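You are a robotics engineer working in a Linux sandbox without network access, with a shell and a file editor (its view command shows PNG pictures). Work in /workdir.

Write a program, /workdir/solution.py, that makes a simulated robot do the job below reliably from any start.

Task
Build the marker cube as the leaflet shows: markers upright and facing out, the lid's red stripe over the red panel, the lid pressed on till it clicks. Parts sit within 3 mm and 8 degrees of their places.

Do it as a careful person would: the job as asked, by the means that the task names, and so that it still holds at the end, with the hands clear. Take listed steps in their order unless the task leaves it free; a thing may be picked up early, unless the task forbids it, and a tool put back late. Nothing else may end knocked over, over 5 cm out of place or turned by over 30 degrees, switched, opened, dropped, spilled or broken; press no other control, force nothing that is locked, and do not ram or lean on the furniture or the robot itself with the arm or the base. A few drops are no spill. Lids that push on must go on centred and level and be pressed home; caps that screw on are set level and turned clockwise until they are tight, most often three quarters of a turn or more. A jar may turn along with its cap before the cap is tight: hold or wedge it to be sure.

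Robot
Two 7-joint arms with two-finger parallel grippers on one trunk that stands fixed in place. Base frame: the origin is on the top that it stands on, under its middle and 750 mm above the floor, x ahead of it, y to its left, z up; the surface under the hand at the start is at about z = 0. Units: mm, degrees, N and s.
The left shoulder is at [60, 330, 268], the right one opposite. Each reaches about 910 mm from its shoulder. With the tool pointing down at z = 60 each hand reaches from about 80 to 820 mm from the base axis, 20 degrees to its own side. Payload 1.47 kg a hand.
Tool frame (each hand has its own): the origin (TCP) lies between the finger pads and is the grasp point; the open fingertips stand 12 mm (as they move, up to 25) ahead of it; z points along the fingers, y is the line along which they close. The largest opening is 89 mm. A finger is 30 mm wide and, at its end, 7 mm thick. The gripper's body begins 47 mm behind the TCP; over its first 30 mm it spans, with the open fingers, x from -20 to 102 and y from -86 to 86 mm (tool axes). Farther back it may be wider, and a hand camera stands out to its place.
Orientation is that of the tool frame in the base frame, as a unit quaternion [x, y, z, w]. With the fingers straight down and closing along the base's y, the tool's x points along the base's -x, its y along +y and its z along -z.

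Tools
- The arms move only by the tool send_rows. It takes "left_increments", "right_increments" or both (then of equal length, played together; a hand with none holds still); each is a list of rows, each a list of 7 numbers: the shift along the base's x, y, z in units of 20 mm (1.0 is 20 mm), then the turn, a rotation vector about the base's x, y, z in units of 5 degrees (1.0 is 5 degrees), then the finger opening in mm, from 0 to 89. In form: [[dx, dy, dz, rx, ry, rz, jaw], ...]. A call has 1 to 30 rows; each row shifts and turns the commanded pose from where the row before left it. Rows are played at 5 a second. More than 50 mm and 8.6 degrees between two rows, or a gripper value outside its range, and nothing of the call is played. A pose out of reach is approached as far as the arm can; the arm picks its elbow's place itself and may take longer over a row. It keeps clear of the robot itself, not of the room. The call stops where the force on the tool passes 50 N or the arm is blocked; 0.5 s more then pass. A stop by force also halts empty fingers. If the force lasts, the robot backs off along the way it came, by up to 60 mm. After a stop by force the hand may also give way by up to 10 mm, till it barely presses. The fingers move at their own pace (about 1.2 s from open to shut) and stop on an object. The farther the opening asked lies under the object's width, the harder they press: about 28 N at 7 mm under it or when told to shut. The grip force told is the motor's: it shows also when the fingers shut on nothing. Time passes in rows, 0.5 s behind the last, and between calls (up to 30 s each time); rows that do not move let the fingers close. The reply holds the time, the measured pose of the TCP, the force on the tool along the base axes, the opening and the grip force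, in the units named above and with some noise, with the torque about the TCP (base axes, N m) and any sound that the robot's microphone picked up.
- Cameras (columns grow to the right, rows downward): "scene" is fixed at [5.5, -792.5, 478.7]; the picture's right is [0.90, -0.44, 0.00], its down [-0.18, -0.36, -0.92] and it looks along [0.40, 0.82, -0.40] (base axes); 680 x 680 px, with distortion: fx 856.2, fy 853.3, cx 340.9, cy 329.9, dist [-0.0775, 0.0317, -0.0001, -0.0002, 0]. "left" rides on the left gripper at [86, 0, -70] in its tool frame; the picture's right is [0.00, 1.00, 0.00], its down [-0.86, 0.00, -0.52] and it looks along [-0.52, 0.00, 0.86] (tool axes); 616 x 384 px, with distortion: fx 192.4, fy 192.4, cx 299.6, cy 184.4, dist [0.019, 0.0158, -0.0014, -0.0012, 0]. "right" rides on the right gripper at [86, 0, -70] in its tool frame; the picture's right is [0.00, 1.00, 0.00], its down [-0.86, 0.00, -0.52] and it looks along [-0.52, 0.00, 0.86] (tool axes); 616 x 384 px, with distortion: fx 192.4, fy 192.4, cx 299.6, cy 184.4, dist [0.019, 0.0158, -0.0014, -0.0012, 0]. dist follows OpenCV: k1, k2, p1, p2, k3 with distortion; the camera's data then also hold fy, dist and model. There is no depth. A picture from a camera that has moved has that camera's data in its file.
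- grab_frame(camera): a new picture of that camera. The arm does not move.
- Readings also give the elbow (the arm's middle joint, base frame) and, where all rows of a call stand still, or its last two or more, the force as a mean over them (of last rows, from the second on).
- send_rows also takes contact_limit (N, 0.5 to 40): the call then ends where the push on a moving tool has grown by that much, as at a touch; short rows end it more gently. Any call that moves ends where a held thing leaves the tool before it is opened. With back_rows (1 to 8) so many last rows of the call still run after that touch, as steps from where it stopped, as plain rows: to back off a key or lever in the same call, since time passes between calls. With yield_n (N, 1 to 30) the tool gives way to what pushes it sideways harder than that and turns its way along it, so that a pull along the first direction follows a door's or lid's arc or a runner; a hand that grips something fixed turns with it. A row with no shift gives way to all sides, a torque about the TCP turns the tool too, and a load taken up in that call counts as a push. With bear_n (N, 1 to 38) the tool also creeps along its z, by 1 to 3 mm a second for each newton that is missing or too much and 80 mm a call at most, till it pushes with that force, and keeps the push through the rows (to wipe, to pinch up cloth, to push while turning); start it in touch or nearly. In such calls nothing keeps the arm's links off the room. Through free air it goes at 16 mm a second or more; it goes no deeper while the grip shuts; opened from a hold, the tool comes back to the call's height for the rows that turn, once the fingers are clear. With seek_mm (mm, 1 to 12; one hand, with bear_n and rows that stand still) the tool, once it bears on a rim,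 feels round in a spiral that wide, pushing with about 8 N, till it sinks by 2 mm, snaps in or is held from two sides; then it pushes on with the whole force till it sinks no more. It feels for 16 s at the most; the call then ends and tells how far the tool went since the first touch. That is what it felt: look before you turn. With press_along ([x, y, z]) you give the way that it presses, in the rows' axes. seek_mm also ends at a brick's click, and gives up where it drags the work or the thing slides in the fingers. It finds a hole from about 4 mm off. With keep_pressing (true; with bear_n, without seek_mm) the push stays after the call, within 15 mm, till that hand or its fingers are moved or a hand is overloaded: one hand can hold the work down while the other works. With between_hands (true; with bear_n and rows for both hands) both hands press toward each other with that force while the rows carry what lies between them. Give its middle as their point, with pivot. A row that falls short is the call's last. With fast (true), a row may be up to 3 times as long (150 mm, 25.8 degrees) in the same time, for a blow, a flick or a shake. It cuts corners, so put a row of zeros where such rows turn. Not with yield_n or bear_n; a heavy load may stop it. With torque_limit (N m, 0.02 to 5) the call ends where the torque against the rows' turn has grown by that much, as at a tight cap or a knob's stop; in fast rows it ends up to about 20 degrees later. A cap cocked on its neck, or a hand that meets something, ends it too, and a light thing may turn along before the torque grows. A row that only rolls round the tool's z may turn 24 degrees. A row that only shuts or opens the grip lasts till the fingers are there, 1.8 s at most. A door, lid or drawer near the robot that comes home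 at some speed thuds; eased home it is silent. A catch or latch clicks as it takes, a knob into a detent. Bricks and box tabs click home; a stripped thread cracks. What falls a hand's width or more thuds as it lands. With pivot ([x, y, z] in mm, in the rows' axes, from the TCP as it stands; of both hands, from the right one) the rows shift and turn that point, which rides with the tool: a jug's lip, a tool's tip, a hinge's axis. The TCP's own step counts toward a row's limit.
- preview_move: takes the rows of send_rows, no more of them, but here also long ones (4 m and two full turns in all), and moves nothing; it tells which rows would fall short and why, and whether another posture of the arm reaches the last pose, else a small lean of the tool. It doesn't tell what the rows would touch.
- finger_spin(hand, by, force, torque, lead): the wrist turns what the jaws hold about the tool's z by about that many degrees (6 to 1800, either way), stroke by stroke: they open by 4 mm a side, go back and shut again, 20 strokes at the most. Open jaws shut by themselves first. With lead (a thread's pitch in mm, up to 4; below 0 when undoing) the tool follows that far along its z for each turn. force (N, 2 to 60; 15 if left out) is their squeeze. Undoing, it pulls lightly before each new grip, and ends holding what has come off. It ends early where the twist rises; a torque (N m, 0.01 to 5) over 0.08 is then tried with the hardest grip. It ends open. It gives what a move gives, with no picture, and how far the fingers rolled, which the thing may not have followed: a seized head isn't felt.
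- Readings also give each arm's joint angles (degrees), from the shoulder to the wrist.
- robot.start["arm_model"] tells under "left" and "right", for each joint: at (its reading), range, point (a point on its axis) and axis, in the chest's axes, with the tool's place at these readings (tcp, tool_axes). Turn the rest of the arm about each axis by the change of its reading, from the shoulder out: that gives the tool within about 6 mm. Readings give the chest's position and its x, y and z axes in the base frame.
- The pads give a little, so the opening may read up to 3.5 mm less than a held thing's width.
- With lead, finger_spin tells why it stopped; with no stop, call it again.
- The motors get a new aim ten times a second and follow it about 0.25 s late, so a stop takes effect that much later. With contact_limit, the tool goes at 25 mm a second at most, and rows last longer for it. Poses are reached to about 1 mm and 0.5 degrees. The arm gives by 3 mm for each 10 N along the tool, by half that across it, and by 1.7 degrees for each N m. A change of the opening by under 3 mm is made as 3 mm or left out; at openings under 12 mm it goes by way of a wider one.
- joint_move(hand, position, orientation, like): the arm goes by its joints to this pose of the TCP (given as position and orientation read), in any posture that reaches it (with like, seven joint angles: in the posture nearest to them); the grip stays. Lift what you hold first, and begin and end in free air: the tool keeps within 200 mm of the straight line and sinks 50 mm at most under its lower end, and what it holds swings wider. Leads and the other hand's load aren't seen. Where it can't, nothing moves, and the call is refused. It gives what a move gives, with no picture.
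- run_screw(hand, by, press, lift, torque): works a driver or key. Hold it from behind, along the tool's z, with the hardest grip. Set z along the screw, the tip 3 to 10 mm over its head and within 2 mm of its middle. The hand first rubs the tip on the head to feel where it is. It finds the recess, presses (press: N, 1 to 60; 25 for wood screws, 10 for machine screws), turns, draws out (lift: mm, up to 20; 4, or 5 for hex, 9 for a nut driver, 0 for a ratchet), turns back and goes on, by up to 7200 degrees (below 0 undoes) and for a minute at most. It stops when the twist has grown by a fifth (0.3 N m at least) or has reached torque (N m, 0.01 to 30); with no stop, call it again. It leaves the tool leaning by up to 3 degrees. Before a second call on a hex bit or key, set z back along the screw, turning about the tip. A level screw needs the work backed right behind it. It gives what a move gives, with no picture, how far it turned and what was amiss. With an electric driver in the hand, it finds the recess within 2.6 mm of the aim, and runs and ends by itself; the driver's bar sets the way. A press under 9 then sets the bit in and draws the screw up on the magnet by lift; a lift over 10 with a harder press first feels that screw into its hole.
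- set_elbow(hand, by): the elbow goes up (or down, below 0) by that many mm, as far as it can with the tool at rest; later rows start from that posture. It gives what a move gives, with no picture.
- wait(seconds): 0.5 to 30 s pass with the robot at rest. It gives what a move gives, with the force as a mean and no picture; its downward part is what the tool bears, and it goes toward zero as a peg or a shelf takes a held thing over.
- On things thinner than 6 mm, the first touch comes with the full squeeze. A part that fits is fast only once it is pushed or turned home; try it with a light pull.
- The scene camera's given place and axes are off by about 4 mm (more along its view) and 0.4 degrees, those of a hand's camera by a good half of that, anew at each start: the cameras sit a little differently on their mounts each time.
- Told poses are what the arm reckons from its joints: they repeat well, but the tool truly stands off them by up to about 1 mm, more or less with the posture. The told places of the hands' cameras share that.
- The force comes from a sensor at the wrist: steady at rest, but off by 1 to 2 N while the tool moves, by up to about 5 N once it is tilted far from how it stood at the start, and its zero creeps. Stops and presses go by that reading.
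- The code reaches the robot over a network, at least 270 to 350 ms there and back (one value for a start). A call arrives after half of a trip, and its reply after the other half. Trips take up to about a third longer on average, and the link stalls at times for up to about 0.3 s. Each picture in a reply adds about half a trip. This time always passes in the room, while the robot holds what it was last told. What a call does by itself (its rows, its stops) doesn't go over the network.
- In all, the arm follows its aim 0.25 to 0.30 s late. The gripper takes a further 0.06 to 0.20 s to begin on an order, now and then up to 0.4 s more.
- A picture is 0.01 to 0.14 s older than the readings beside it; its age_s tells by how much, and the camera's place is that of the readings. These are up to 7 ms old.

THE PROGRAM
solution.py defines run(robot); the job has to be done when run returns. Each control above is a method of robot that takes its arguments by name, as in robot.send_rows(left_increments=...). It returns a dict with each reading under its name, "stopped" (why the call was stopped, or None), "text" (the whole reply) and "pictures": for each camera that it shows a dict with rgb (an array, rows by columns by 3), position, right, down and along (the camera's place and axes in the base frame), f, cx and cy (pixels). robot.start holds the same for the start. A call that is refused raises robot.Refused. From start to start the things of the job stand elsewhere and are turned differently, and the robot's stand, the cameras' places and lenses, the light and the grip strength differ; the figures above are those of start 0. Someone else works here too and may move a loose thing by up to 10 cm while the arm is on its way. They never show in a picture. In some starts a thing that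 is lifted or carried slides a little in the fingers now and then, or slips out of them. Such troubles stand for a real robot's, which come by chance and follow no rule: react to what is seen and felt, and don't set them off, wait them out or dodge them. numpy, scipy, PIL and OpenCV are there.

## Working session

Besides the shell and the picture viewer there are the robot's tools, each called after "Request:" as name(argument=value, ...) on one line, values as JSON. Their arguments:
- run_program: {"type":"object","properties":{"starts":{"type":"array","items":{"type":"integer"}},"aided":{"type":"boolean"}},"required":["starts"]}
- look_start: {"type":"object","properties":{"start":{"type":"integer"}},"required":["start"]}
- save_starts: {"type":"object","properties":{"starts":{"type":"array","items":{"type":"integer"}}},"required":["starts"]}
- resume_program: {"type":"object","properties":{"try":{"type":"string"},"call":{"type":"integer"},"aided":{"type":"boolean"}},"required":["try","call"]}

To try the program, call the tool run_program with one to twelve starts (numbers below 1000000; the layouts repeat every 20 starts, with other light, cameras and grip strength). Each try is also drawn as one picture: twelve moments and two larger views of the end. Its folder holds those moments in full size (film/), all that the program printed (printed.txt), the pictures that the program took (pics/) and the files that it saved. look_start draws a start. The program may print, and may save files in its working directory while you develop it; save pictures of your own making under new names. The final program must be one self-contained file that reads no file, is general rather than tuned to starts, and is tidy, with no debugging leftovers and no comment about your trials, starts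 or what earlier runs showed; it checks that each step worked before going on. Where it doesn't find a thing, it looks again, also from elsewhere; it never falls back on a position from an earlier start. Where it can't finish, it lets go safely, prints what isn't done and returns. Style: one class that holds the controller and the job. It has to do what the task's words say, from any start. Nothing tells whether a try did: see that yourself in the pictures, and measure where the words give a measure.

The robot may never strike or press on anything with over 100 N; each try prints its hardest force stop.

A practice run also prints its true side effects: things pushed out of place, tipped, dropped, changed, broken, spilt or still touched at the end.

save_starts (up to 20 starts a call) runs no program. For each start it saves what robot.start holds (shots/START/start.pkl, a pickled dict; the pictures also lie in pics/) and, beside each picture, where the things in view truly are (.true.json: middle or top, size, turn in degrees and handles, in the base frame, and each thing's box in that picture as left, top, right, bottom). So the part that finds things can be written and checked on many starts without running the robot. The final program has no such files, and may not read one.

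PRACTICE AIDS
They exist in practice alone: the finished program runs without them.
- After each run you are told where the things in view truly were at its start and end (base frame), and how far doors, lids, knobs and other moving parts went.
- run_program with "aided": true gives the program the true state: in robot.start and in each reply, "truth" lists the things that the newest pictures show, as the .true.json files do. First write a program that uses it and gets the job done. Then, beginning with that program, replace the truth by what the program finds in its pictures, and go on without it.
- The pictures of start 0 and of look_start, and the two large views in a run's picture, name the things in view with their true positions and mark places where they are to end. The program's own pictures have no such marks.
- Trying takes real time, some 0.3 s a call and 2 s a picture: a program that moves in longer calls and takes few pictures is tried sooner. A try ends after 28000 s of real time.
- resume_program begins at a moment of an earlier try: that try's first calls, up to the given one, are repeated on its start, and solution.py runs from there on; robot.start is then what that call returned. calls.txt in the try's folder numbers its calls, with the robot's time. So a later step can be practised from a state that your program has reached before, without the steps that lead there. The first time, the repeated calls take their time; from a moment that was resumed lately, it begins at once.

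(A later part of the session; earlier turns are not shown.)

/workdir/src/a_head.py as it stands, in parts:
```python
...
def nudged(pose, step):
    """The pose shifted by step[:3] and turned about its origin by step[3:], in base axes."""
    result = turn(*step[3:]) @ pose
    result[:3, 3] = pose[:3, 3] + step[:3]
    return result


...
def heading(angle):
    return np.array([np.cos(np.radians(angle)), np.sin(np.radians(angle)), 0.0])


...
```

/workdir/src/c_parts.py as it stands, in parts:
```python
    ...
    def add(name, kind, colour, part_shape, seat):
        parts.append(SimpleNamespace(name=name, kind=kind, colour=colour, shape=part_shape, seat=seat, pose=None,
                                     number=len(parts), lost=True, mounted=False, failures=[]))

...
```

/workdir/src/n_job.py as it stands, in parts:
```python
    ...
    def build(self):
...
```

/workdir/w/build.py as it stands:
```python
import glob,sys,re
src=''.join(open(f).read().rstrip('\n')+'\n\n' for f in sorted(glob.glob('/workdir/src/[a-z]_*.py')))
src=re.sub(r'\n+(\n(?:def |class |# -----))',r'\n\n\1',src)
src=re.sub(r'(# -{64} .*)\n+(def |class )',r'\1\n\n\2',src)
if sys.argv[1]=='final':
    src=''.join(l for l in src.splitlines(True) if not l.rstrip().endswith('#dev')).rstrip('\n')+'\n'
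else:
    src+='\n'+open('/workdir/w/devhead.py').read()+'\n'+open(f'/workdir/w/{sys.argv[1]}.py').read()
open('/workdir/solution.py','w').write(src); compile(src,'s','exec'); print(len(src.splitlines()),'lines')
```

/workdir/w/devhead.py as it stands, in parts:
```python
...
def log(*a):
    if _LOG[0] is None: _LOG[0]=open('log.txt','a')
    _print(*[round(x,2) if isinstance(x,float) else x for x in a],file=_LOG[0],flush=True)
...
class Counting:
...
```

```bash
cd /workdir; cat src/e_see.py src/g_find.py
```

```text
# ---------------------------------------------------------------- colours

def ramp(values, low, high):
    return np.clip((values - low) / (high - low), 0, 1)


def table_colour(view):
    """The colour of the bare table, which is the brightest large thing below the camera."""
    rows, columns = np.mgrid[2:int(view.centre[1]) + 20:4, 2:view.rgb.shape[1]:4]
    rays = pixel_rays(view, np.stack([columns, rows], -1))
    colours = view.rgb[rows, columns].reshape(-1, 3)
    ground = view.camera[:3, 3] - rays * (view.camera[2, 3] / np.minimum(rays[:, 2], -1e-3))[:, None]
    below = (abs(ground[:, 0] - 300) < 220) & (abs(ground[:, 1]) < 700)
    plain = colours.min(1) > 0.65 * colours.max(1)
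    colours = colours[below & plain] if (below & plain).sum() > 200 else colours
    brightness = colours.mean(1)
    return np.median(colours[brightness > 0.8 * np.percentile(brightness, 95)], axis=0)


def colour_maps(view):
    """For each pixel, how well it matches each colour, from 0 to 1."""
    red, green, blue = np.moveaxis(cv2.GaussianBlur(view.rgb, (0, 0), 0.6) / table_colour(view), -1, 0)
    top = np.maximum(np.maximum(red, green), blue)
    scale = top + 0.08
    maps = np.zeros(top.shape + (8,), np.float32)
    maps[..., RED] = ramp((red - np.maximum(green, blue)) / scale, 0.18, 0.42)
    maps[..., GREEN] = ramp((green - np.maximum(red, blue)) / scale, 0.05, 0.2)
    maps[..., BLUE] = ramp((blue - np.maximum(red, green)) / scale, 0.15, 0.31)
    maps[..., YELLOW] = ramp((np.minimum(red, green) - blue) / scale, 0.1, 0.32)
    plain = 1 - maps.max(-1)
    maps[..., DARK] = plain * ramp(-top, -0.62, -0.15)
    maps[..., LIGHT] = plain * ramp(top, 0.35, 0.9)
    return maps


def colours_at(view, pixels):
    return np.concatenate([sample(half, pixels) for half in view.maps], axis=-1)


def make_view(picture, camera, gripper, loads=()):
    view = SimpleNamespace(rgb=picture["rgb"].astype(np.float32), camera=camera, gripper=gripper, loads=loads,
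                           focal=np.array([picture["f"], picture.get("fy", picture["f"])]),
                           centre=np.array([picture["cx"], picture["cy"]]),
                           dist=np.array(picture.get("dist", np.zeros(5)), float))
    maps = colour_maps(view)
    view.maps = [np.ascontiguousarray(maps[..., :4]), np.ascontiguousarray(maps[..., 4:])]
    rows, columns = np.mgrid[2:maps.shape[0]:4, 2:maps.shape[1]:4]
    owner = cast([gripper, *loads], camera[:3, 3], pixel_rays(view, np.stack([columns, rows], -1)))[2]
    view.hidden = cv2.resize((owner >= 0).reshape(rows.shape).astype(np.float32), maps.shape[1::-1])
    return view


# ---------------------------------------------------------------- fitting shapes to pictures

def side_lines(body, origin):
    """Points on the lines where the sight from origin grazes the body's cylinders."""
    rows = [np.empty((0, 6))]
    for solid in body.shape.solids:
        offset = (apply(inverse(body.pose), origin) - solid.centre)[:2]
        if solid.bore is None or solid.half[2] < 4 or np.linalg.norm(offset) <= solid.half[0]:
            continue
        spread = np.degrees(np.arccos(solid.half[0] / np.linalg.norm(offset)))
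        for sign, height in product((-1, 1), spaced(solid.half[2], body.shape.spacing)):
            point = solid.centre + solid.half[0] * heading(bearing(offset) + sign * spread) + height * UP
            rows.append([[*point, *UP]])
    return np.vstack(rows)


def outline(view, body, others):
    """The body's edges that part two colours in this view."""
    origin = view.camera[:3, 3]
    edges = np.vstack([body.shape.edges, side_lines(body, origin)])
    edges = edges[in_picture(view, project(view, apply(body.pose, edges[:, :3])), 5)]
    points = apply(body.pose, edges[:, :3])
    rays, reach = unit(points - origin), np.linalg.norm(points - origin, axis=1)
    across = np.cross(rays, edges[:, 3:] @ body.pose[:3, :3].T)
    length, across = np.linalg.norm(across, axis=1), unit(across)
    offsets = np.array([-0.05, 0.05, -1.3, 1.3]) / view.focal[0]
    probes = unit(rays + offsets[:, None, None] * across).reshape(-1, 3)
    bodies = [body, view.gripper, *view.loads, *others]
    distance, colour, owner = (found.reshape(4, -1) for found in cast(bodies, origin, probes))
    keep = (((owner[:2] == 0) & (abs(distance[:2] - reach) < 1.5)).any(0) & (distance[:2].min(0) > reach - 1.5)
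            & (colour[0] != colour[1]) & (colour[:2] == colour[2:]).all(0) & (colour != UNSURE).all(0)
            & (colour[0] + colour[1] != LIGHT + GROUND) & (length > 0.25))
    points, across = points[keep], across[keep]
    pixels = project(view, points)
    along = unit(project(view, points + 0.1 * edges[keep, 3:] @ body.pose[:3, :3].T) - pixels)
    normals = along[:, ::-1] * [1, -1]
    normals *= np.sign(np.sum(normals * (project(view, points + 0.1 * across) - pixels), axis=1))[:, None]
    return SimpleNamespace(view=view, local=edges[keep, :3], normals=normals, before=colour[0, keep],
                           after=colour[1, keep])


def match_edges(edges, pixels, reach):
    """Looks across each expected edge for its change of colour; sets target and weight."""
    steps = np.arange(-reach - 2, reach + 2.01, 0.5)
    each, along = np.arange(len(pixels)), edges.normals[:, ::-1] * [1, -1]
    line = pixels[:, None] + steps[:, None] * edges.normals[:, None]
    strips = line + np.array([-1, 0, 1])[:, None, None, None] * along[:, None]
    colours = colours_at(edges.view, strips).mean(0)
    colours[..., LIGHT] *= 0.5
    level = colours[each, :, edges.after] - colours[each, :, edges.before]
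    change = (level[:, 4:] - level[:, :-4])[:, 2:-2]
    best = np.argmax(change * (1 - 0.3 * (steps[4:-4] / reach) ** 2), axis=1)
    strength, best = change[each, best], best + 4
    rgb = sample(edges.view.rgb, strips).mean(0)
    profile = np.einsum("nsc,nc->ns", rgb, rgb[each, best + 3] - rgb[each, best - 3])
    slope = np.zeros_like(profile)
    slope[:, 1:-1] = profile[:, 2:] - profile[:, :-2]
    best += np.argmax(slope[each[:, None], best[:, None] + np.arange(-2, 3)], axis=1) - 2
    left, middle, right = (slope[each, best + step] for step in (-1, 0, 1))
    peak = np.clip((right - left) / (2 * np.maximum(2 * middle - left - right, 1e-6)), -1, 1)
    edges.target = pixels + (steps[best] + 0.5 * peak)[:, None] * edges.normals
    edges.weight = ramp(strength, 0.08, 0.3) * in_picture(edges.view, edges.target, 3)


def edge_errors(edges, pose, camera=None):
    pixels = project(edges.view, apply(pose, edges.local), camera)
    return np.sum((pixels - edges.target) * edges.normals, axis=1)


def robust_solve(errors, weights, values, spreads, tolerance):
    """Gauss-Newton with outliers cut off; spreads say how far each value may be from zero."""
    free = np.flatnonzero(spreads)
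    for _ in range(4):
        current = errors(values)
        slopes = np.stack([(errors(values + 0.01 * np.eye(len(values))[k]) - current) / 0.01 for k in free], 1)
        trust = weights / (1 + (current / tolerance) ** 2) ** 2
        prior = 1 / spreads[free] ** 2
        values = values.copy()
        values[free] -= np.linalg.solve(slopes.T * trust @ slopes + np.diag(prior),
                                        slopes.T * trust @ current + prior * values[free])
    return values


def fit(body, views, others, spreads, reaches=(5, 3, 2, 1.5), frame=None):
    """Moves a body till its outline lies on the pictures' edges.

    spreads say how freely it may shift along and turn about the axes of frame.
    Returns the moved body, with the share of its outline that was found as its score.
    """
    frame = shift(*body.pose[:3, 3]) if frame is None else frame
    values, spreads = np.zeros(6), np.array(spreads, float)

    def pose_at(step):
        return frame @ nudged(np.eye(4), step) @ inverse(frame) @ body.pose

    def errors(step):
        return np.concatenate([edge_errors(edges, pose_at(step)) for edges in found])

    moved = SimpleNamespace(**vars(body))
    moved.score, moved.seen = 0.0, 0
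    for reach in reaches:
        found = [edges for edges in (outline(view, moved, others) for view in views) if len(edges.local)]
        moved.seen = sum(len(edges.local) for edges in found)
        if moved.seen < 10:
            moved.score = 0.0
            break
        for edges in found:
            match_edges(edges, project(edges.view, apply(moved.pose, edges.local)), reach)
        weights = np.concatenate([edges.weight for edges in found])
        values = robust_solve(errors, weights, values, spreads, 0.6 * reach)
        moved.pose = pose_at(values)
        moved.score = float(np.mean((weights > 0.2) & (abs(errors(values)) < 1.3)))
    return moved


def height_evidence(body, view, others):
    """How well the picture shows those edges of a body that would shift if it were higher or lower."""
    edges = outline(view, body, others)
    if not len(edges.local):
        return 0.0
    points = apply(body.pose, edges.local)
    pixels = project(view, points)
    telling = np.sum((project(view, points - UP) - pixels) * edges.normals, axis=1) ** 2
    match_edges(edges, pixels, 1)
    return np.sum(telling * edges.weight / (1 + edge_errors(edges, body.pose) ** 2)) / (telling.sum() + 0.3)


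def fit_camera(body, views, others):
    """The correction of the camera's place that makes views of a level body agree, and the body's pose.

    Each view may also be shifted a little, since the arm stands off its told pose.
    """
    told = [view.camera for view in views]
    spreads = np.array([2, 2, 2, 0.25, 0.25, 0.25, 10, 10, 0, 0, 0, 10, *[0.4] * 3 * len(views)])
    values = np.zeros(len(spreads))

    def cameras(step):
        return [shift(*off) @ camera @ nudged(np.eye(4), step[:6]) for camera, off in zip(told, step[12:].reshape(-1, 3))]

    def errors(step):
        pose = nudged(body.pose, step[6:12])
        return np.concatenate([edge_errors(edges, pose, camera) for edges, camera in zip(found, cameras(step))])

    for reach in (6, 4, 3, 2, 1.5):
        moved = SimpleNamespace(shape=body.shape, pose=nudged(body.pose, values[6:12]))
        found = [outline(SimpleNamespace(**{**vars(view), "camera": camera}), moved, others)
                 for view, camera in zip(views, cameras(values))]
        for edges in found:
            match_edges(edges, project(edges.view, apply(moved.pose, edges.local)), reach)
        weights = np.concatenate([edges.weight for edges in found])
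        values = robust_solve(errors, 0.2 * weights, values, spreads, 0.6 * reach)
    score = np.mean((weights > 0.2) & (abs(errors(values)) < 1))
    return nudged(np.eye(4), values[:6]), nudged(body.pose, values[6:12]), score

# ---------------------------------------------------------------- finding parts

CELL = 4.0                                                  # the step of the search grid
BENCH = np.array([[110.0, -600.0], [540.0, 680.0]])         # corners of the ground that is searched
SIGHT = 480.0                                               # farther off, a part is too small in a picture
GLIMPSED = 0.3                                              # the least quality of a fit to a single view
RECOGNISED = 0.38                                           # the same for a search
CONFIRMED = 0.45                                            # the same for several close views
CERTAIN = 0.62                                              # with such a fit, a search ends


def unhidden(view, points):
    """The pixels of points, and which of them are in the picture, near enough and clear of the fingers."""
    pixels = project(view, points)
    near = np.linalg.norm(points - view.camera[:3, 3], axis=-1) < SIGHT
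    return pixels, near & in_picture(view, pixels, 1) & (sample(view.hidden, pixels) < 0.5)


def colour_volume(views, low, high):
    """How well the views together show each colour in each cell of a grid: an array by colour, z, x and y."""
    x, y, z = np.arange(low[0], high[0], CELL), np.arange(low[1], high[1], CELL), np.arange(0, 124, CELL)
    volume = np.zeros((UNSURE, len(z), len(x), len(y)), np.float32)
    for level, height in enumerate(z):
        cells = np.stack(np.meshgrid(x, y, height, indexing="ij"), -1)[:, :, 0]
        total, count = 0.0, 0.5
        for view in views:
            pixels, seen = unhidden(view, cells)
            total, count = total + colours_at(view, pixels) * seen[..., None], count + seen
        volume[:, level] = np.moveaxis(total[..., :UNSURE], -1, 0) / count
    return volume


def bare_spots(volume, low):
    """Places within easy reach where the volume shows plain table all round."""
    bare = cv2.blur(volume[LIGHT, 0], (19, 19)) > 0.5
    bare &= cv2.dilate(cv2.blur(volume[DARK, 0], (3, 3)), np.ones((19, 19))) < 0.2
    spots = low + 7 * CELL * np.argwhere(bare[::7, ::7])
    return [shift(x, y) for x, y in spots if 160 < x < 400 and abs(y) < 520]


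def depth_in(solid, points):
    """How far points lie inside a solid; below zero they are outside."""
    offset = abs(points - solid.centre)
    if solid.bore is None:
        return (solid.half - offset).min(-1)
    aside = np.linalg.norm(offset[:, :2], axis=1)
    return np.min([solid.half[2] - offset[:, 2], solid.half[0] - aside, aside - (solid.bore or -np.inf)], axis=0)


def grid_in(low, high, spacing):
    axes = [(a + b) / 2 + spaced((b - a) / 2, spacing) for a, b in zip(low, high)]
    return np.array(list(product(*axes)))


def pattern(body):
    """Points that tell a body: (colour, weight, points) for each of its colours and for the air around it."""
    solids, groups = body.shape.solids, []
    colours = [body.colour] if body.colour else {solid.colour for solid in solids} - {UNSURE}
    for colour in colours:
        inside = []
        for index, solid in enumerate(solids):
            if solid.colour == colour:
                points = grid_in(solid.centre - solid.half, solid.centre + solid.half, CELL)
                keep = depth_in(solid, points) >= 0
                for later in solids[index + 1:]:
                    keep &= (later.colour == colour) | (depth_in(later, points) < -2.5)
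                inside += list(points[keep])
        groups += [(colour, 1 / len(colours), np.array(inside))] if inside else []
    if body.colour:
        points = grid_in(body.shape.low - 10, body.shape.high + 10, CELL)
        depth = np.max([depth_in(solid, points) for solid in solids], axis=0)
        groups.append((body.colour, -0.7, points[(depth < -5) & (depth > -10)]))
    chance = np.random.default_rng(0)
    return [(colour, weight, chance.permutation(points)[:150]) for colour, weight, points in groups]


def rests(body):
    """The ways in which a body may rest on the table, a board or the cube, with its middle over the origin."""
    standing = {"weight": [0], "post": range(0, 90, 30), "panel": range(0, 180, 10)}.get(body.kind, range(0, 360, 8))
    lying = {"weight": range(0, 360, 20), "post": range(0, 180, 8), "panel": range(0, 180, 15)}.get(body.kind, [])
    leaning = range(0, 360, 15) if body.kind == "panel" and body.pose is not None else []
    floors = [0, BOARD] + {"base": [], "lid": [ROD_TOP - 4]}.get(body.kind, [SILL_TOP])
    toppled = np.array([0, body.shape.high[2] / 2, body.shape.high[1]])
    poses = [turn(z=yaw) @ shift(*toppled * np.sin(np.radians(lean))) @ turn(x=lean)
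             for lean, yaws in ((0, standing), (25, leaning), (45, leaning), (65, leaning), (90, lying)) for yaw in yaws]
    return [raised(pose, floor) for pose in poses for floor in floors]


def candidates(body, volume, low, count):
    """The poses at which the colours in the volume fit a body best, standing, leaning or lying."""
    margin, size = 22, volume.shape[2:]
    padded = np.pad(volume, ((0, 0), (0, 0), (margin, margin), (margin, margin)))
    poses = rests(body)
    stances = np.digitize([tilt(pose) for pose in poses], (10, 80))
    groups, scores = pattern(body), np.zeros((len(poses), *size), np.float32)
    for score, pose in zip(scores, poses):
        for colour, weight, points in groups:
            cells = np.round(apply(pose, points) / CELL).astype(int) + [margin, margin, 0]
            cells = cells[(cells[:, 2] >= 0) & (cells[:, 2] < volume.shape[1])]
            score += weight / len(cells) * sum(padded[colour, z, x:x + size[0], y:y + size[1]] for x, y, z in cells)
    found = []
    for _ in range(count):
        index, x, y = np.unravel_index(scores.argmax(), scores.shape)
        found.append(shift(*(low + CELL * np.array([x, y]))) @ poses[index])
        scores[stances == stances[index], max(x - 5, 0):x + 6, max(y - 5, 0):y + 6] = -1
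    return found


def agreement(body, views, others):
    """How well the pictures show the body's colours where it would be seen."""
    points = apply(body.pose, grid_in(body.shape.low, body.shape.high, max(body.shape.high - body.shape.low) / 12))
    matches = [np.zeros(5)]
    for view in views:
        pixels, seen = unhidden(view, points)
        _, colour, owner = cast([body, *others], view.camera[:3, 3], unit(points[seen] - view.camera[:3, 3]))
        shown = (owner == 0) & (colour == body.colour if body.colour else colour != UNSURE)
        matches.append(colours_at(view, pixels[seen])[np.arange(len(colour)), colour][shown])
    return float(np.mean(np.concatenate(matches)))


def middle(body):
    return apply(body.pose, (body.shape.low + body.shape.high) / 2)


def extent(body):
    return np.linalg.norm(body.shape.high - body.shape.low) / 2


def at(body, pose):
    return SimpleNamespace(**{**vars(body), "pose": pose})


def overlaps(body, others):
    """Whether a good part of a body lies where others are."""
    points = apply(body.pose, pattern(body)[0][2])
    depths = [depth_in(solid, apply(inverse(other.pose), points)) for other in others for solid in other.shape.solids
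              if solid.colour != UNSURE and np.linalg.norm(middle(other) - middle(body)) < 150]
    return bool(depths) and np.mean(np.max(depths, axis=0) > -1.5) > 0.3


def can_rest(body):
    """Whether a body is clear of the table, and on edge only as a holder has it."""
    on_edge = body.kind == "panel" and abs(body.pose[2, 1]) < 0.15 and tilt(body.pose) > 15
    return apply(body.pose, body.shape.edges[:, :3])[:, 2].min() > -7 and not on_edge


def likenesses(body):
    """The poses from which a fit has to start to tell which way round a body is."""
    centre = shift(*(body.shape.low + body.shape.high) / 2)
    standing = tilt(body.pose) < 20
    spins = {"panel": (0, 180), "post": (0, -22, 22, 45) if standing else (0,)}.get(body.kind, (0,))
    rolls = (0,) if standing else {"weight": (0, 180), "panel": (0, 90, 180, 270)}.get(body.kind, (0,))
    return [body.pose @ centre @ turn(z=spin) @ turn(y=roll) @ inverse(centre) for spin in spins for roll in rolls]


def levelled(body):
    """The pose at which a body rests flat on the table or a board, if it nearly does."""
    upward, centre = body.pose[2, :3], middle(body)
    axis = np.argmax(abs(upward))
    lean = np.degrees(np.cross(body.pose[:3, axis] * np.sign(upward[axis]), UP))
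    bottom = centre[2] - (body.shape.high - body.shape.low)[axis] / 2
    floor = BOARD if bottom > BOARD / 2 else 0
    if np.linalg.norm(lean) > (2.5 if body.kind in ("base", "lid") else 6) or abs(bottom - floor) > 4:
        return None
    return shift(*centre + (floor - bottom) * UP) @ turn(*lean) @ shift(*-centre) @ body.pose


def rated(body, views, others):
    body.quality = body.score * agreement(body, views, others)
    return body


def settled(body, views, others, starts=None):
    """Fits a roughly placed body; its quality, from 0 to 1, says how much the result looks like it."""
    spreads = [10, 10, 6, 3, 3, 10] if len(views) > 1 else [10, 10, 1, 1.5, 1.5, 10]
    fits = [fit(at(body, pose), views, others, spreads, (7, 4, 2.5, 1.5), shift(*middle(body)))
            for pose in starts or [body.pose]]
    body = max((rated(fitted, views, others) for fitted in fits), key=lambda fitted: fitted.quality)
    level = levelled(body)
    if level is not None:
        body = fit(at(body, level), views, others, [3, 3, 0.5, 0, 0, 3], (2.5, 1.5), shift(*middle(body)))
    return rated(body, views, others)


def find(body, views, others, volume, low):
    """The body where it fits the pictures best and nothing else is, or None."""
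    rough = [at(body, pose) for pose in candidates(body, volume, low, 30)]
    found = []
    for guess in [guess for guess in rough if not overlaps(guess, others)][:8]:
        showing = [view for view in views if unhidden(view, middle(guess)[None])[1][0]]
        showing.sort(key=lambda view: np.linalg.norm(view.camera[:3, 3] - middle(guess)))
        fitted = settled(guess, showing[:1 if body.kind == "base" else 5], others, likenesses(guess))
        if fitted.quality > RECOGNISED and can_rest(fitted) and not overlaps(fitted, others):
            found.append(fitted)
            if fitted.quality > CERTAIN + 0.1:
                break
    return max(found, key=lambda fitted: fitted.quality, default=None)
```

```bash
cd /workdir; cat src/h_plan.py; cat w/devhead.py w/full.py w/drop.py; cat w/sum.py w/S.sh
```

```text
# ---------------------------------------------------------------- the arms

HANDS = ("left", "right")
OTHER = {"left": "right", "right": "left"}
SIDE = {"left": 1, "right": -1}
SHOULDERS = {hand: np.array([60.0, 330.0 * SIDE[hand], 268.0]) for hand in HANDS}
PARKED = {hand: tool_pose((250, 530 * SIDE[hand], 340), 120 * SIDE[hand]) for hand in HANDS}
SURVEY = {hand: [tool_pose((x, y * SIDE[hand], z), yaw * SIDE[hand])
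                 for x, y, z, yaw in ((330, 400, 300, 90), (300, 380, 220, 180), (330, 200, 220, 90), (330, 130, 240, 0))]
          for hand in HANDS}
CLEAR_HEIGHT = 128.0        # over everything on the bench, the finished cube included


def azimuth(hand, pose):
    return bearing(pose[:3, 3] - SHOULDERS[hand])


def twist(hand, pose):
    """How far the wrist is rolled from its middle, where the camera is on the side away from the shoulder."""
    return wrap(tool_yaw(pose) - azimuth(hand, pose) - 180)


def route(hand, start, goal, height):
    """Short legs that lead up to a height, across and down, rolling the wrist the way that keeps it off its limit."""
    first, last = (raised(pose, max(0, height - pose[2, 3])) for pose in (start, goal))
    roll = twist(hand, last) - twist(hand, first)
    leans = [turn(z=-tool_yaw(pose)) @ shift(*-pose[:3, 3]) @ pose for pose in (first, last)]
    count = int(max(abs(roll) / 32, gap(first, last) / 135)) + 1
    poses = []
    for share in np.arange(1, count + 1) / count:
        place = shift(*(first[:3, 3] * (1 - share) + last[:3, 3] * share))
        yaw = azimuth(hand, place) + 180 + twist(hand, first) + share * roll
        poses.append(place @ turn(z=yaw) @ nudged(leans[0], share * step_between(*leans)))
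    return ([[first]] * int(first[2, 3] > start[2, 3] + 3) + [poses[index:index + 2] for index in range(0, count, 2)]
            + [[goal]] * int(last[2, 3] > goal[2, 3]))


def strain(hand, pose):
    """How near a pose brings the arm, elbow up, to the ends of its reach and travel or to the other shoulder."""
    along = pose[:3, 2]
    wrist = pose[:3, 3] - 247 * along - SHOULDERS[hand]
    outward = heading(bearing(wrist))
    joint = wrist - 76 * unit(outward - (outward @ along) * along)
    span = np.linalg.norm(joint)
    bend = np.arccos(np.clip((span ** 2 + 360 ** 2 - 298 ** 2) / (2 * span * 360), -1, 1))
    slope = np.arcsin(joint[2] / span) - bend - np.radians(12.4)
    hinge = np.cross(np.cos(slope) * outward + np.sin(slope) * UP, along)
    flex = np.degrees(np.arcsin(np.linalg.norm(hinge)))
    flipped = hinge @ np.cross(UP, outward) < -0.15
    roll = SIDE[hand] * np.degrees(np.arctan2(hinge @ pose[:3, 0], -hinge @ pose[:3, 1]))
    apart = gap(pose @ shift(z=-90), shift(*SHOULDERS[OTHER[hand]]))
    excess = [(145 - span) / 8, (120 - span) / 2, (span - 590) / 20, (span - 625) / 2, (22 - flex) / 4, 4 * flipped,
              (roll - 95) / 15, (-roll - 130) / 10, (abs(roll) - 152) / 2, (205 - apart) / 3]
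    return np.maximum(excess, 0).sum() + abs(roll + 50) / 300 + span / 1000


# ---------------------------------------------------------------- choosing grips

PITCHES = (0, -20, 20, -35, 35, -50, 50)


def gripper_blocks(opening):
    """The gripper as blocks seen along the fingers, mirrored in y: middle, half sizes and how far ahead they end."""
    inner, tip = opening / 2, finger_reach(opening)
    return np.array([(0, inner + 3.5, 15, 3.5, tip), (0, inner + 7, 15, 7, tip - 13), (0, inner + 22, 15, 17, tip - 37),
                     (0, inner + 34, 15, 14, -35), (0, 0, 30, 53, -47), (90, 0, 16, 15, -58), (55, 0, 25, 7, -80),
                     (-40, 0, 14, 17, -87), (0, 0, 45, 45, -153)])


def body_points(body):
    inside = [grid_in(solid.centre - solid.half, solid.centre + solid.half, 8) for solid in body.shape.solids]
    return apply(body.pose, np.vstack([body.shape.edges[::3, :3], *inside]))


def obstacle_points(hand, bodies):
    """Points all over the bodies, the arms' columns, the other arm's shoulder and the pole between them."""
    own, other = SHOULDERS[hand], SHOULDERS[OTHER[hand]]
    columns = [place * [1, 1, 0] + radius * heading(angle) + height * UP
               for place, radius, foot in ((own, 62, 0), (other, 62, 0), (other, 108, 180), (UP, 30, 0))
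               for angle in range(0, 360, 10) for height in range(foot, 360, 20)]
    return np.vstack([columns, *map(body_points, bodies)])


def clearance(pose, opening, obstacles):
    """How near the gripper comes to obstacles on its way to a pose."""
    blocks = gripper_blocks(opening)
    local = apply(inverse(pose), obstacles)
    local = local[(abs(local[:, :2]) < 125).all(1) & (local[:, 2] < 45)]
    local[:, 1] = abs(local[:, 1])
    aside = (abs(local[:, None, :2] - blocks[:, :2]) - blocks[:, 2:4]).max(-1)
    return np.maximum(aside, local[:, None, 2] - blocks[:, 4]).min(initial=50)


def crowding(pose, opening, obstacles, back):
    """The cost of coming near obstacles, the boards and the clutter behind x = back."""
    corners = apply(pose, [(x + a * wide, b * (y + long), front)
                           for x, y, wide, long, front in gripper_blocks(opening) for a, b in CORNERS])
    beyond = np.max(corners[:, 0] - 0.7 * corners[:, 2]) - back
    room = min(clearance(pose, opening, obstacles), corners[2 * len(CORNERS):, 2].min() - BOARD)
    return max(0, 12 - room) / 8 + max(0, 4 - room) * 1.5 + max(0, beyond) / 12


def top_grip(part, yaw, pitch=0, higher=0):
    """A grip from the top, with which a part can be put in unless it is steep; pose is the tool's in the part's frame."""
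    kind = KINDS[part.kind]
    tips = tool_pose(UP * (kind.tips + higher + 0.17 * abs(pitch)), yaw, pitch)
    return SimpleNamespace(pose=tips @ shift(z=-finger_reach(kind.width)), width=kind.width, opening=kind.opening,
                           depth=part.shape.high[2] - kind.tips + 0.2 * abs(pitch), spare=4, spin=None,
                           pitch=pitch,  #dev
                           steep=abs(pitch) > kind.pitch)


def side_grip(part, spin, roll=0, pitch=0):
    """A grip from the side. It leaves the top free for the other hand, unless it is steep or on the part's ends."""
    side, length, on_ends = SIDE_GRIPS[part.kind], part.shape.high[2], roll % 180 != 0
    width, height = (length, length / 2) if on_ends else (side.width, side.height)
    tips = (turn(z=spin) @ tool_pose((0, -side.past, height), -90, 90) @ turn(z=roll)
            @ shift(x=0.2 * pitch, z=-0.17 * abs(pitch)) @ turn(y=pitch))
    return SimpleNamespace(pose=tips @ shift(z=-finger_reach(width)), width=width, opening=min(89, width + 13),
                           depth=part.shape.high[1] + side.past + 0.2 * abs(pitch), spare=side.past, spin=spin,
                           pitch='s%d/%d' % (pitch, roll),  #dev
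                           steep=on_ends or pitch != 0)


def grips(part):
    """The grips with which the fingers point roughly down on a part as it rests."""
    kind, found = KINDS[part.kind], []
    if tilt(part.pose) < 45:
        found += [top_grip(part, yaw, pitch) for yaw in kind.turns for pitch in PITCHES
                  if part.kind != "panel" or abs(pitch) <= kind.pitch]
    if tilt(part.pose) > 30 and part.kind in SIDE_GRIPS:
        spin = min(kind.turns, key=lambda spin: (part.pose @ side_grip(part, spin).pose)[2, 2])
        found += [side_grip(part, spin, roll, pitch) for roll in range(0, 360, 90) for pitch in PITCHES[:-2]]
    return [grip for grip in found if tilt(part.pose @ grip.pose) > 125]


def meeting(giver, part, grip, base):
    """Where a part is handed over, leaning toward the other hand and away from the base; and that hand's grip."""
    spin = (0 if giver == "left" else 180) - grip.spin
    place = max((shift(270, y * SIDE[giver], 160) for y in (0, 120)), key=lambda place: gap(place, base.pose))
    return place @ turn(x=45 * SIDE[giver]) @ turn(z=spin), top_grip(part, 180 - spin, higher=2)


def seat_turns(part):
    """The turns about its own axis with which a part fits its seat."""
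    return KINDS[part.kind].turns if part.kind in ("weight", "post") else (0,)
import pickle as _pk, time as _time
np.set_printoptions(precision=2,suppress=True,linewidth=200)
_print=print
def print(*a): log('PRINT',*a)
_LOG=[None,0]; _TRUTH=[None]
def log(*a):
    if _LOG[0] is None: _LOG[0]=open('log.txt','a')
    _print(*[round(x,2) if isinstance(x,float) else x for x in a],file=_LOG[0],flush=True)
def P(p):
    if p is None: return None
    return '(%.2f %.2f %.2f y%.1f t%.1f)'%(*p[:3,3],bearing(p[:,0]),tilt(p))
def log_move(s,hand,opt):
    r=s.reading; e=step_between(getattr(s,'goal',s.pose(hand)),s.pose(hand))
    log('  mv%d %s t%.0f'%(s.robot.n if hasattr(s.robot,'n') else 0,hand[0],r['time']),np.array(r[hand+'_position']),'y%.0f'%tool_yaw(s.pose(hand)),'e',e.round(1),'F',np.array(r[hand+'_ft_force']),'o',r[hand+'_opening'],r[hand+'_grasp_force'],'J',np.round(r[hand+'_joint angles']).astype(int).tolist(),opt or '',r['stopped'] or '',*[(k,v) for k,v in r.items() if 'sound' in k or 'heard' in k])
def log_view(s,hand,view,picture):
    _LOG[1]+=1
    _pk.dump(dict(truth=_TRUTH[0],picture=picture,camera=view.camera,tool=view.gripper.pose,opening=s.opening(hand),hand=hand,loads=[(l.name,l.pose) for l in view.loads],
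        bodies=[(b.name,b.pose,getattr(b,'mounted',0)) for b in [s.base,*s.parts]]),open('v%03d.pkl'%_LOG[1],'wb'))
    log('  view',_LOG[1],hand)
class Counting:
    def __init__(s,r): s.r=r; s.n=0; s.start=r.start; s.Refused=r.Refused
    def __getattr__(s,k):
        f=getattr(s.r,k)
        def g(**kw):
            s.n+=1; r=f(**kw)
            if k=='grab_frame': _TRUTH[0]=r.get('truth')
            if k!='grab_frame': open('texts.txt','a').write('--%d %s\n%s\n'%(s.n,k,'\n'.join(l for l in r['text'].split('\n') if not l.startswith(('left_','right_','chest','time')))))
            return r
        return g
def run(robot):
    CubeBuilder(Counting(robot)).build()
DROP_P=dict(weight=.7,post=.3,panel=.3,lid=.5)
ATTEMPTS=8
class Dropper(CubeBuilder):
    def __init__(s,r):
        super().__init__(r); s.rng=np.random.default_rng(int(abs(r.start['pictures']['left']['rgb'].astype(np.int64).sum()))); s.count=None; s.done=set()
    def close_on(s,hand,part,grip,**o):
        load=super().close_on(hand,part,grip,**o)
        if id(part) not in s.done:
            s.done.add(id(part)); s.count=None
            if s.rng.random()<DROP_P[part.kind]: s.count=int(s.rng.integers(3,42))
        return load
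    def play(s,hand,rows,**o):
        if hand in s.loads and s.count is not None and not o and any(any(r[:6]) for r in rows):
            if s.count<len(rows):
                k=s.count; s.count=None; j=s.jaw[hand]; w=min(89,s.opening(hand)+14)
                rows=[list(r) for r in rows[:k+3]]; rows+=[[0]*6+[j] for _ in range(k+3-len(rows))]
                for r in rows[k:]: r[6]=w
                s.reading=s.robot.send_rows(**{f'{hand}_increments':rows[:30]})
                log('DROP',s.loads[hand].part.name,s.pose(hand)[:3,3].round(),s.reading.get('heard'))
                rows=[[0]*6+[j]]
            else: s.count-=len(rows)
        return super().play(hand,rows,**o)
    def mount(s,part):
        try: super().mount(part)
        except RuntimeError as e:
            log('TROUBLE GAVE UP',e); part.lost=True
            for h in list(s.loads):
                with suppress(RuntimeError): s.set_down(h)
def run(robot):
    Dropper(Counting(robot)).build()
import sys,glob,re
for d in sorted(glob.glob(f'/workdir/runs/{sys.argv[1]}*')):
    try: L=open(d+'/log.txt').read().split('\n')
    except FileNotFoundError: print(d,'no log'); continue
    o=[]; view=0; call=0; ins=0; seek=''; pr=''
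    for l in L:
        if l.startswith('  view'): view=int(l.split()[1])
        m=re.match(r'  mv(\d+)',l)
        if m: call=int(m.group(1))
        if l.startswith('TROUBLE'): o.append((' ' if o and 'DROP' in o[-1] else '\n   ')+'c%d v%d %s'%(call,view,l[8:].replace('it slipped out of the fingers','SLIP')))
        if l.startswith('DROP'): o.append('\n  '+l)
        if l.startswith('spot') and view>21 and "'" in l: o.append(' >'+re.sub(r'\.\d+','',l[l.index("'")+1:l.rindex("'")])+l[l.rindex(','):-1])
        if l.startswith('INSERT'): ins+=1
        if l.startswith('SEEK'): seek+='s'
        if l.startswith('PUSH'): seek+='p'
        if l.startswith('UPRIGHT'): o.append(' '+l)
        if l.startswith('PRINT'): pr=l[6:130]
        if l.startswith('check'):
            q=re.search(r'whole (\S+) .* part (\S+) (\S+) (\S+)',l).groups()
            o.append(' %s%s%s%s'%(l[6:8],'#%d'%ins if ins>1 else '',seek,'(q%s/%s/%s/%s)'%q if float(q[0])<.6 or float(q[1])<.65 or (float(q[2])<.6 and int(q[3])>20) else '')); ins=0; seek=''
        if l.startswith('spot') and 'None' in l: o.append(' [no %s]'%l[5:9])
        if l.startswith('calibrate') and float(l.split()[-1])<.93: o.append(' [cal %s]'%l.split()[-1])
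    print(d.split('/')[-1],'c%d v%d'%(call,view),''.join(o),'=>',pr)
awk "/view $2 /{f=1} f{print} /view $3 /{exit}" /workdir/runs/$1/log.txt | grep -v 'elbow\|PRINT' | bash /workdir/w/sl.sh | sed 's/ J \[[^]]*\]//' | awk '/^ mv/{if($0~/stopped|TOUCH|heard|bear/){print p;print};p=$0;next} /^ view/{next} {print}' | uniq | cut -c1-170
```

```bash
cd /workdir; cat > w/mix.py <<'EOF'
exec(open('/workdir/w/drop.py').read().split('def run(')[0])
DROP_P=dict(weight=.15,post=.08,panel=.3,lid=.1)
ATTEMPTS=12
class Mixer(Dropper):
    def put_in(s,hand):
        part=s.loads[hand].part
        if ('m',id(part)) not in s.done:
            s.done.add(('m',id(part)))
            if s.rng.random()<.2:
                d=s.rng.uniform(40,100)*heading(s.rng.uniform(0,360)); a=s.rng.uniform(-15,15)
                s.base.pose=nudged(s.base.pose,np.r_[d,0,0,a]); log('DROP BASEMOVE',part.name,d.round(),round(a))
        return super().put_in(hand)
def run(robot):
    Mixer(Counting(robot)).build()
EOF
python w/build.py mix; cp -r src /tmp/src_021
```

```text
1571 lines
```

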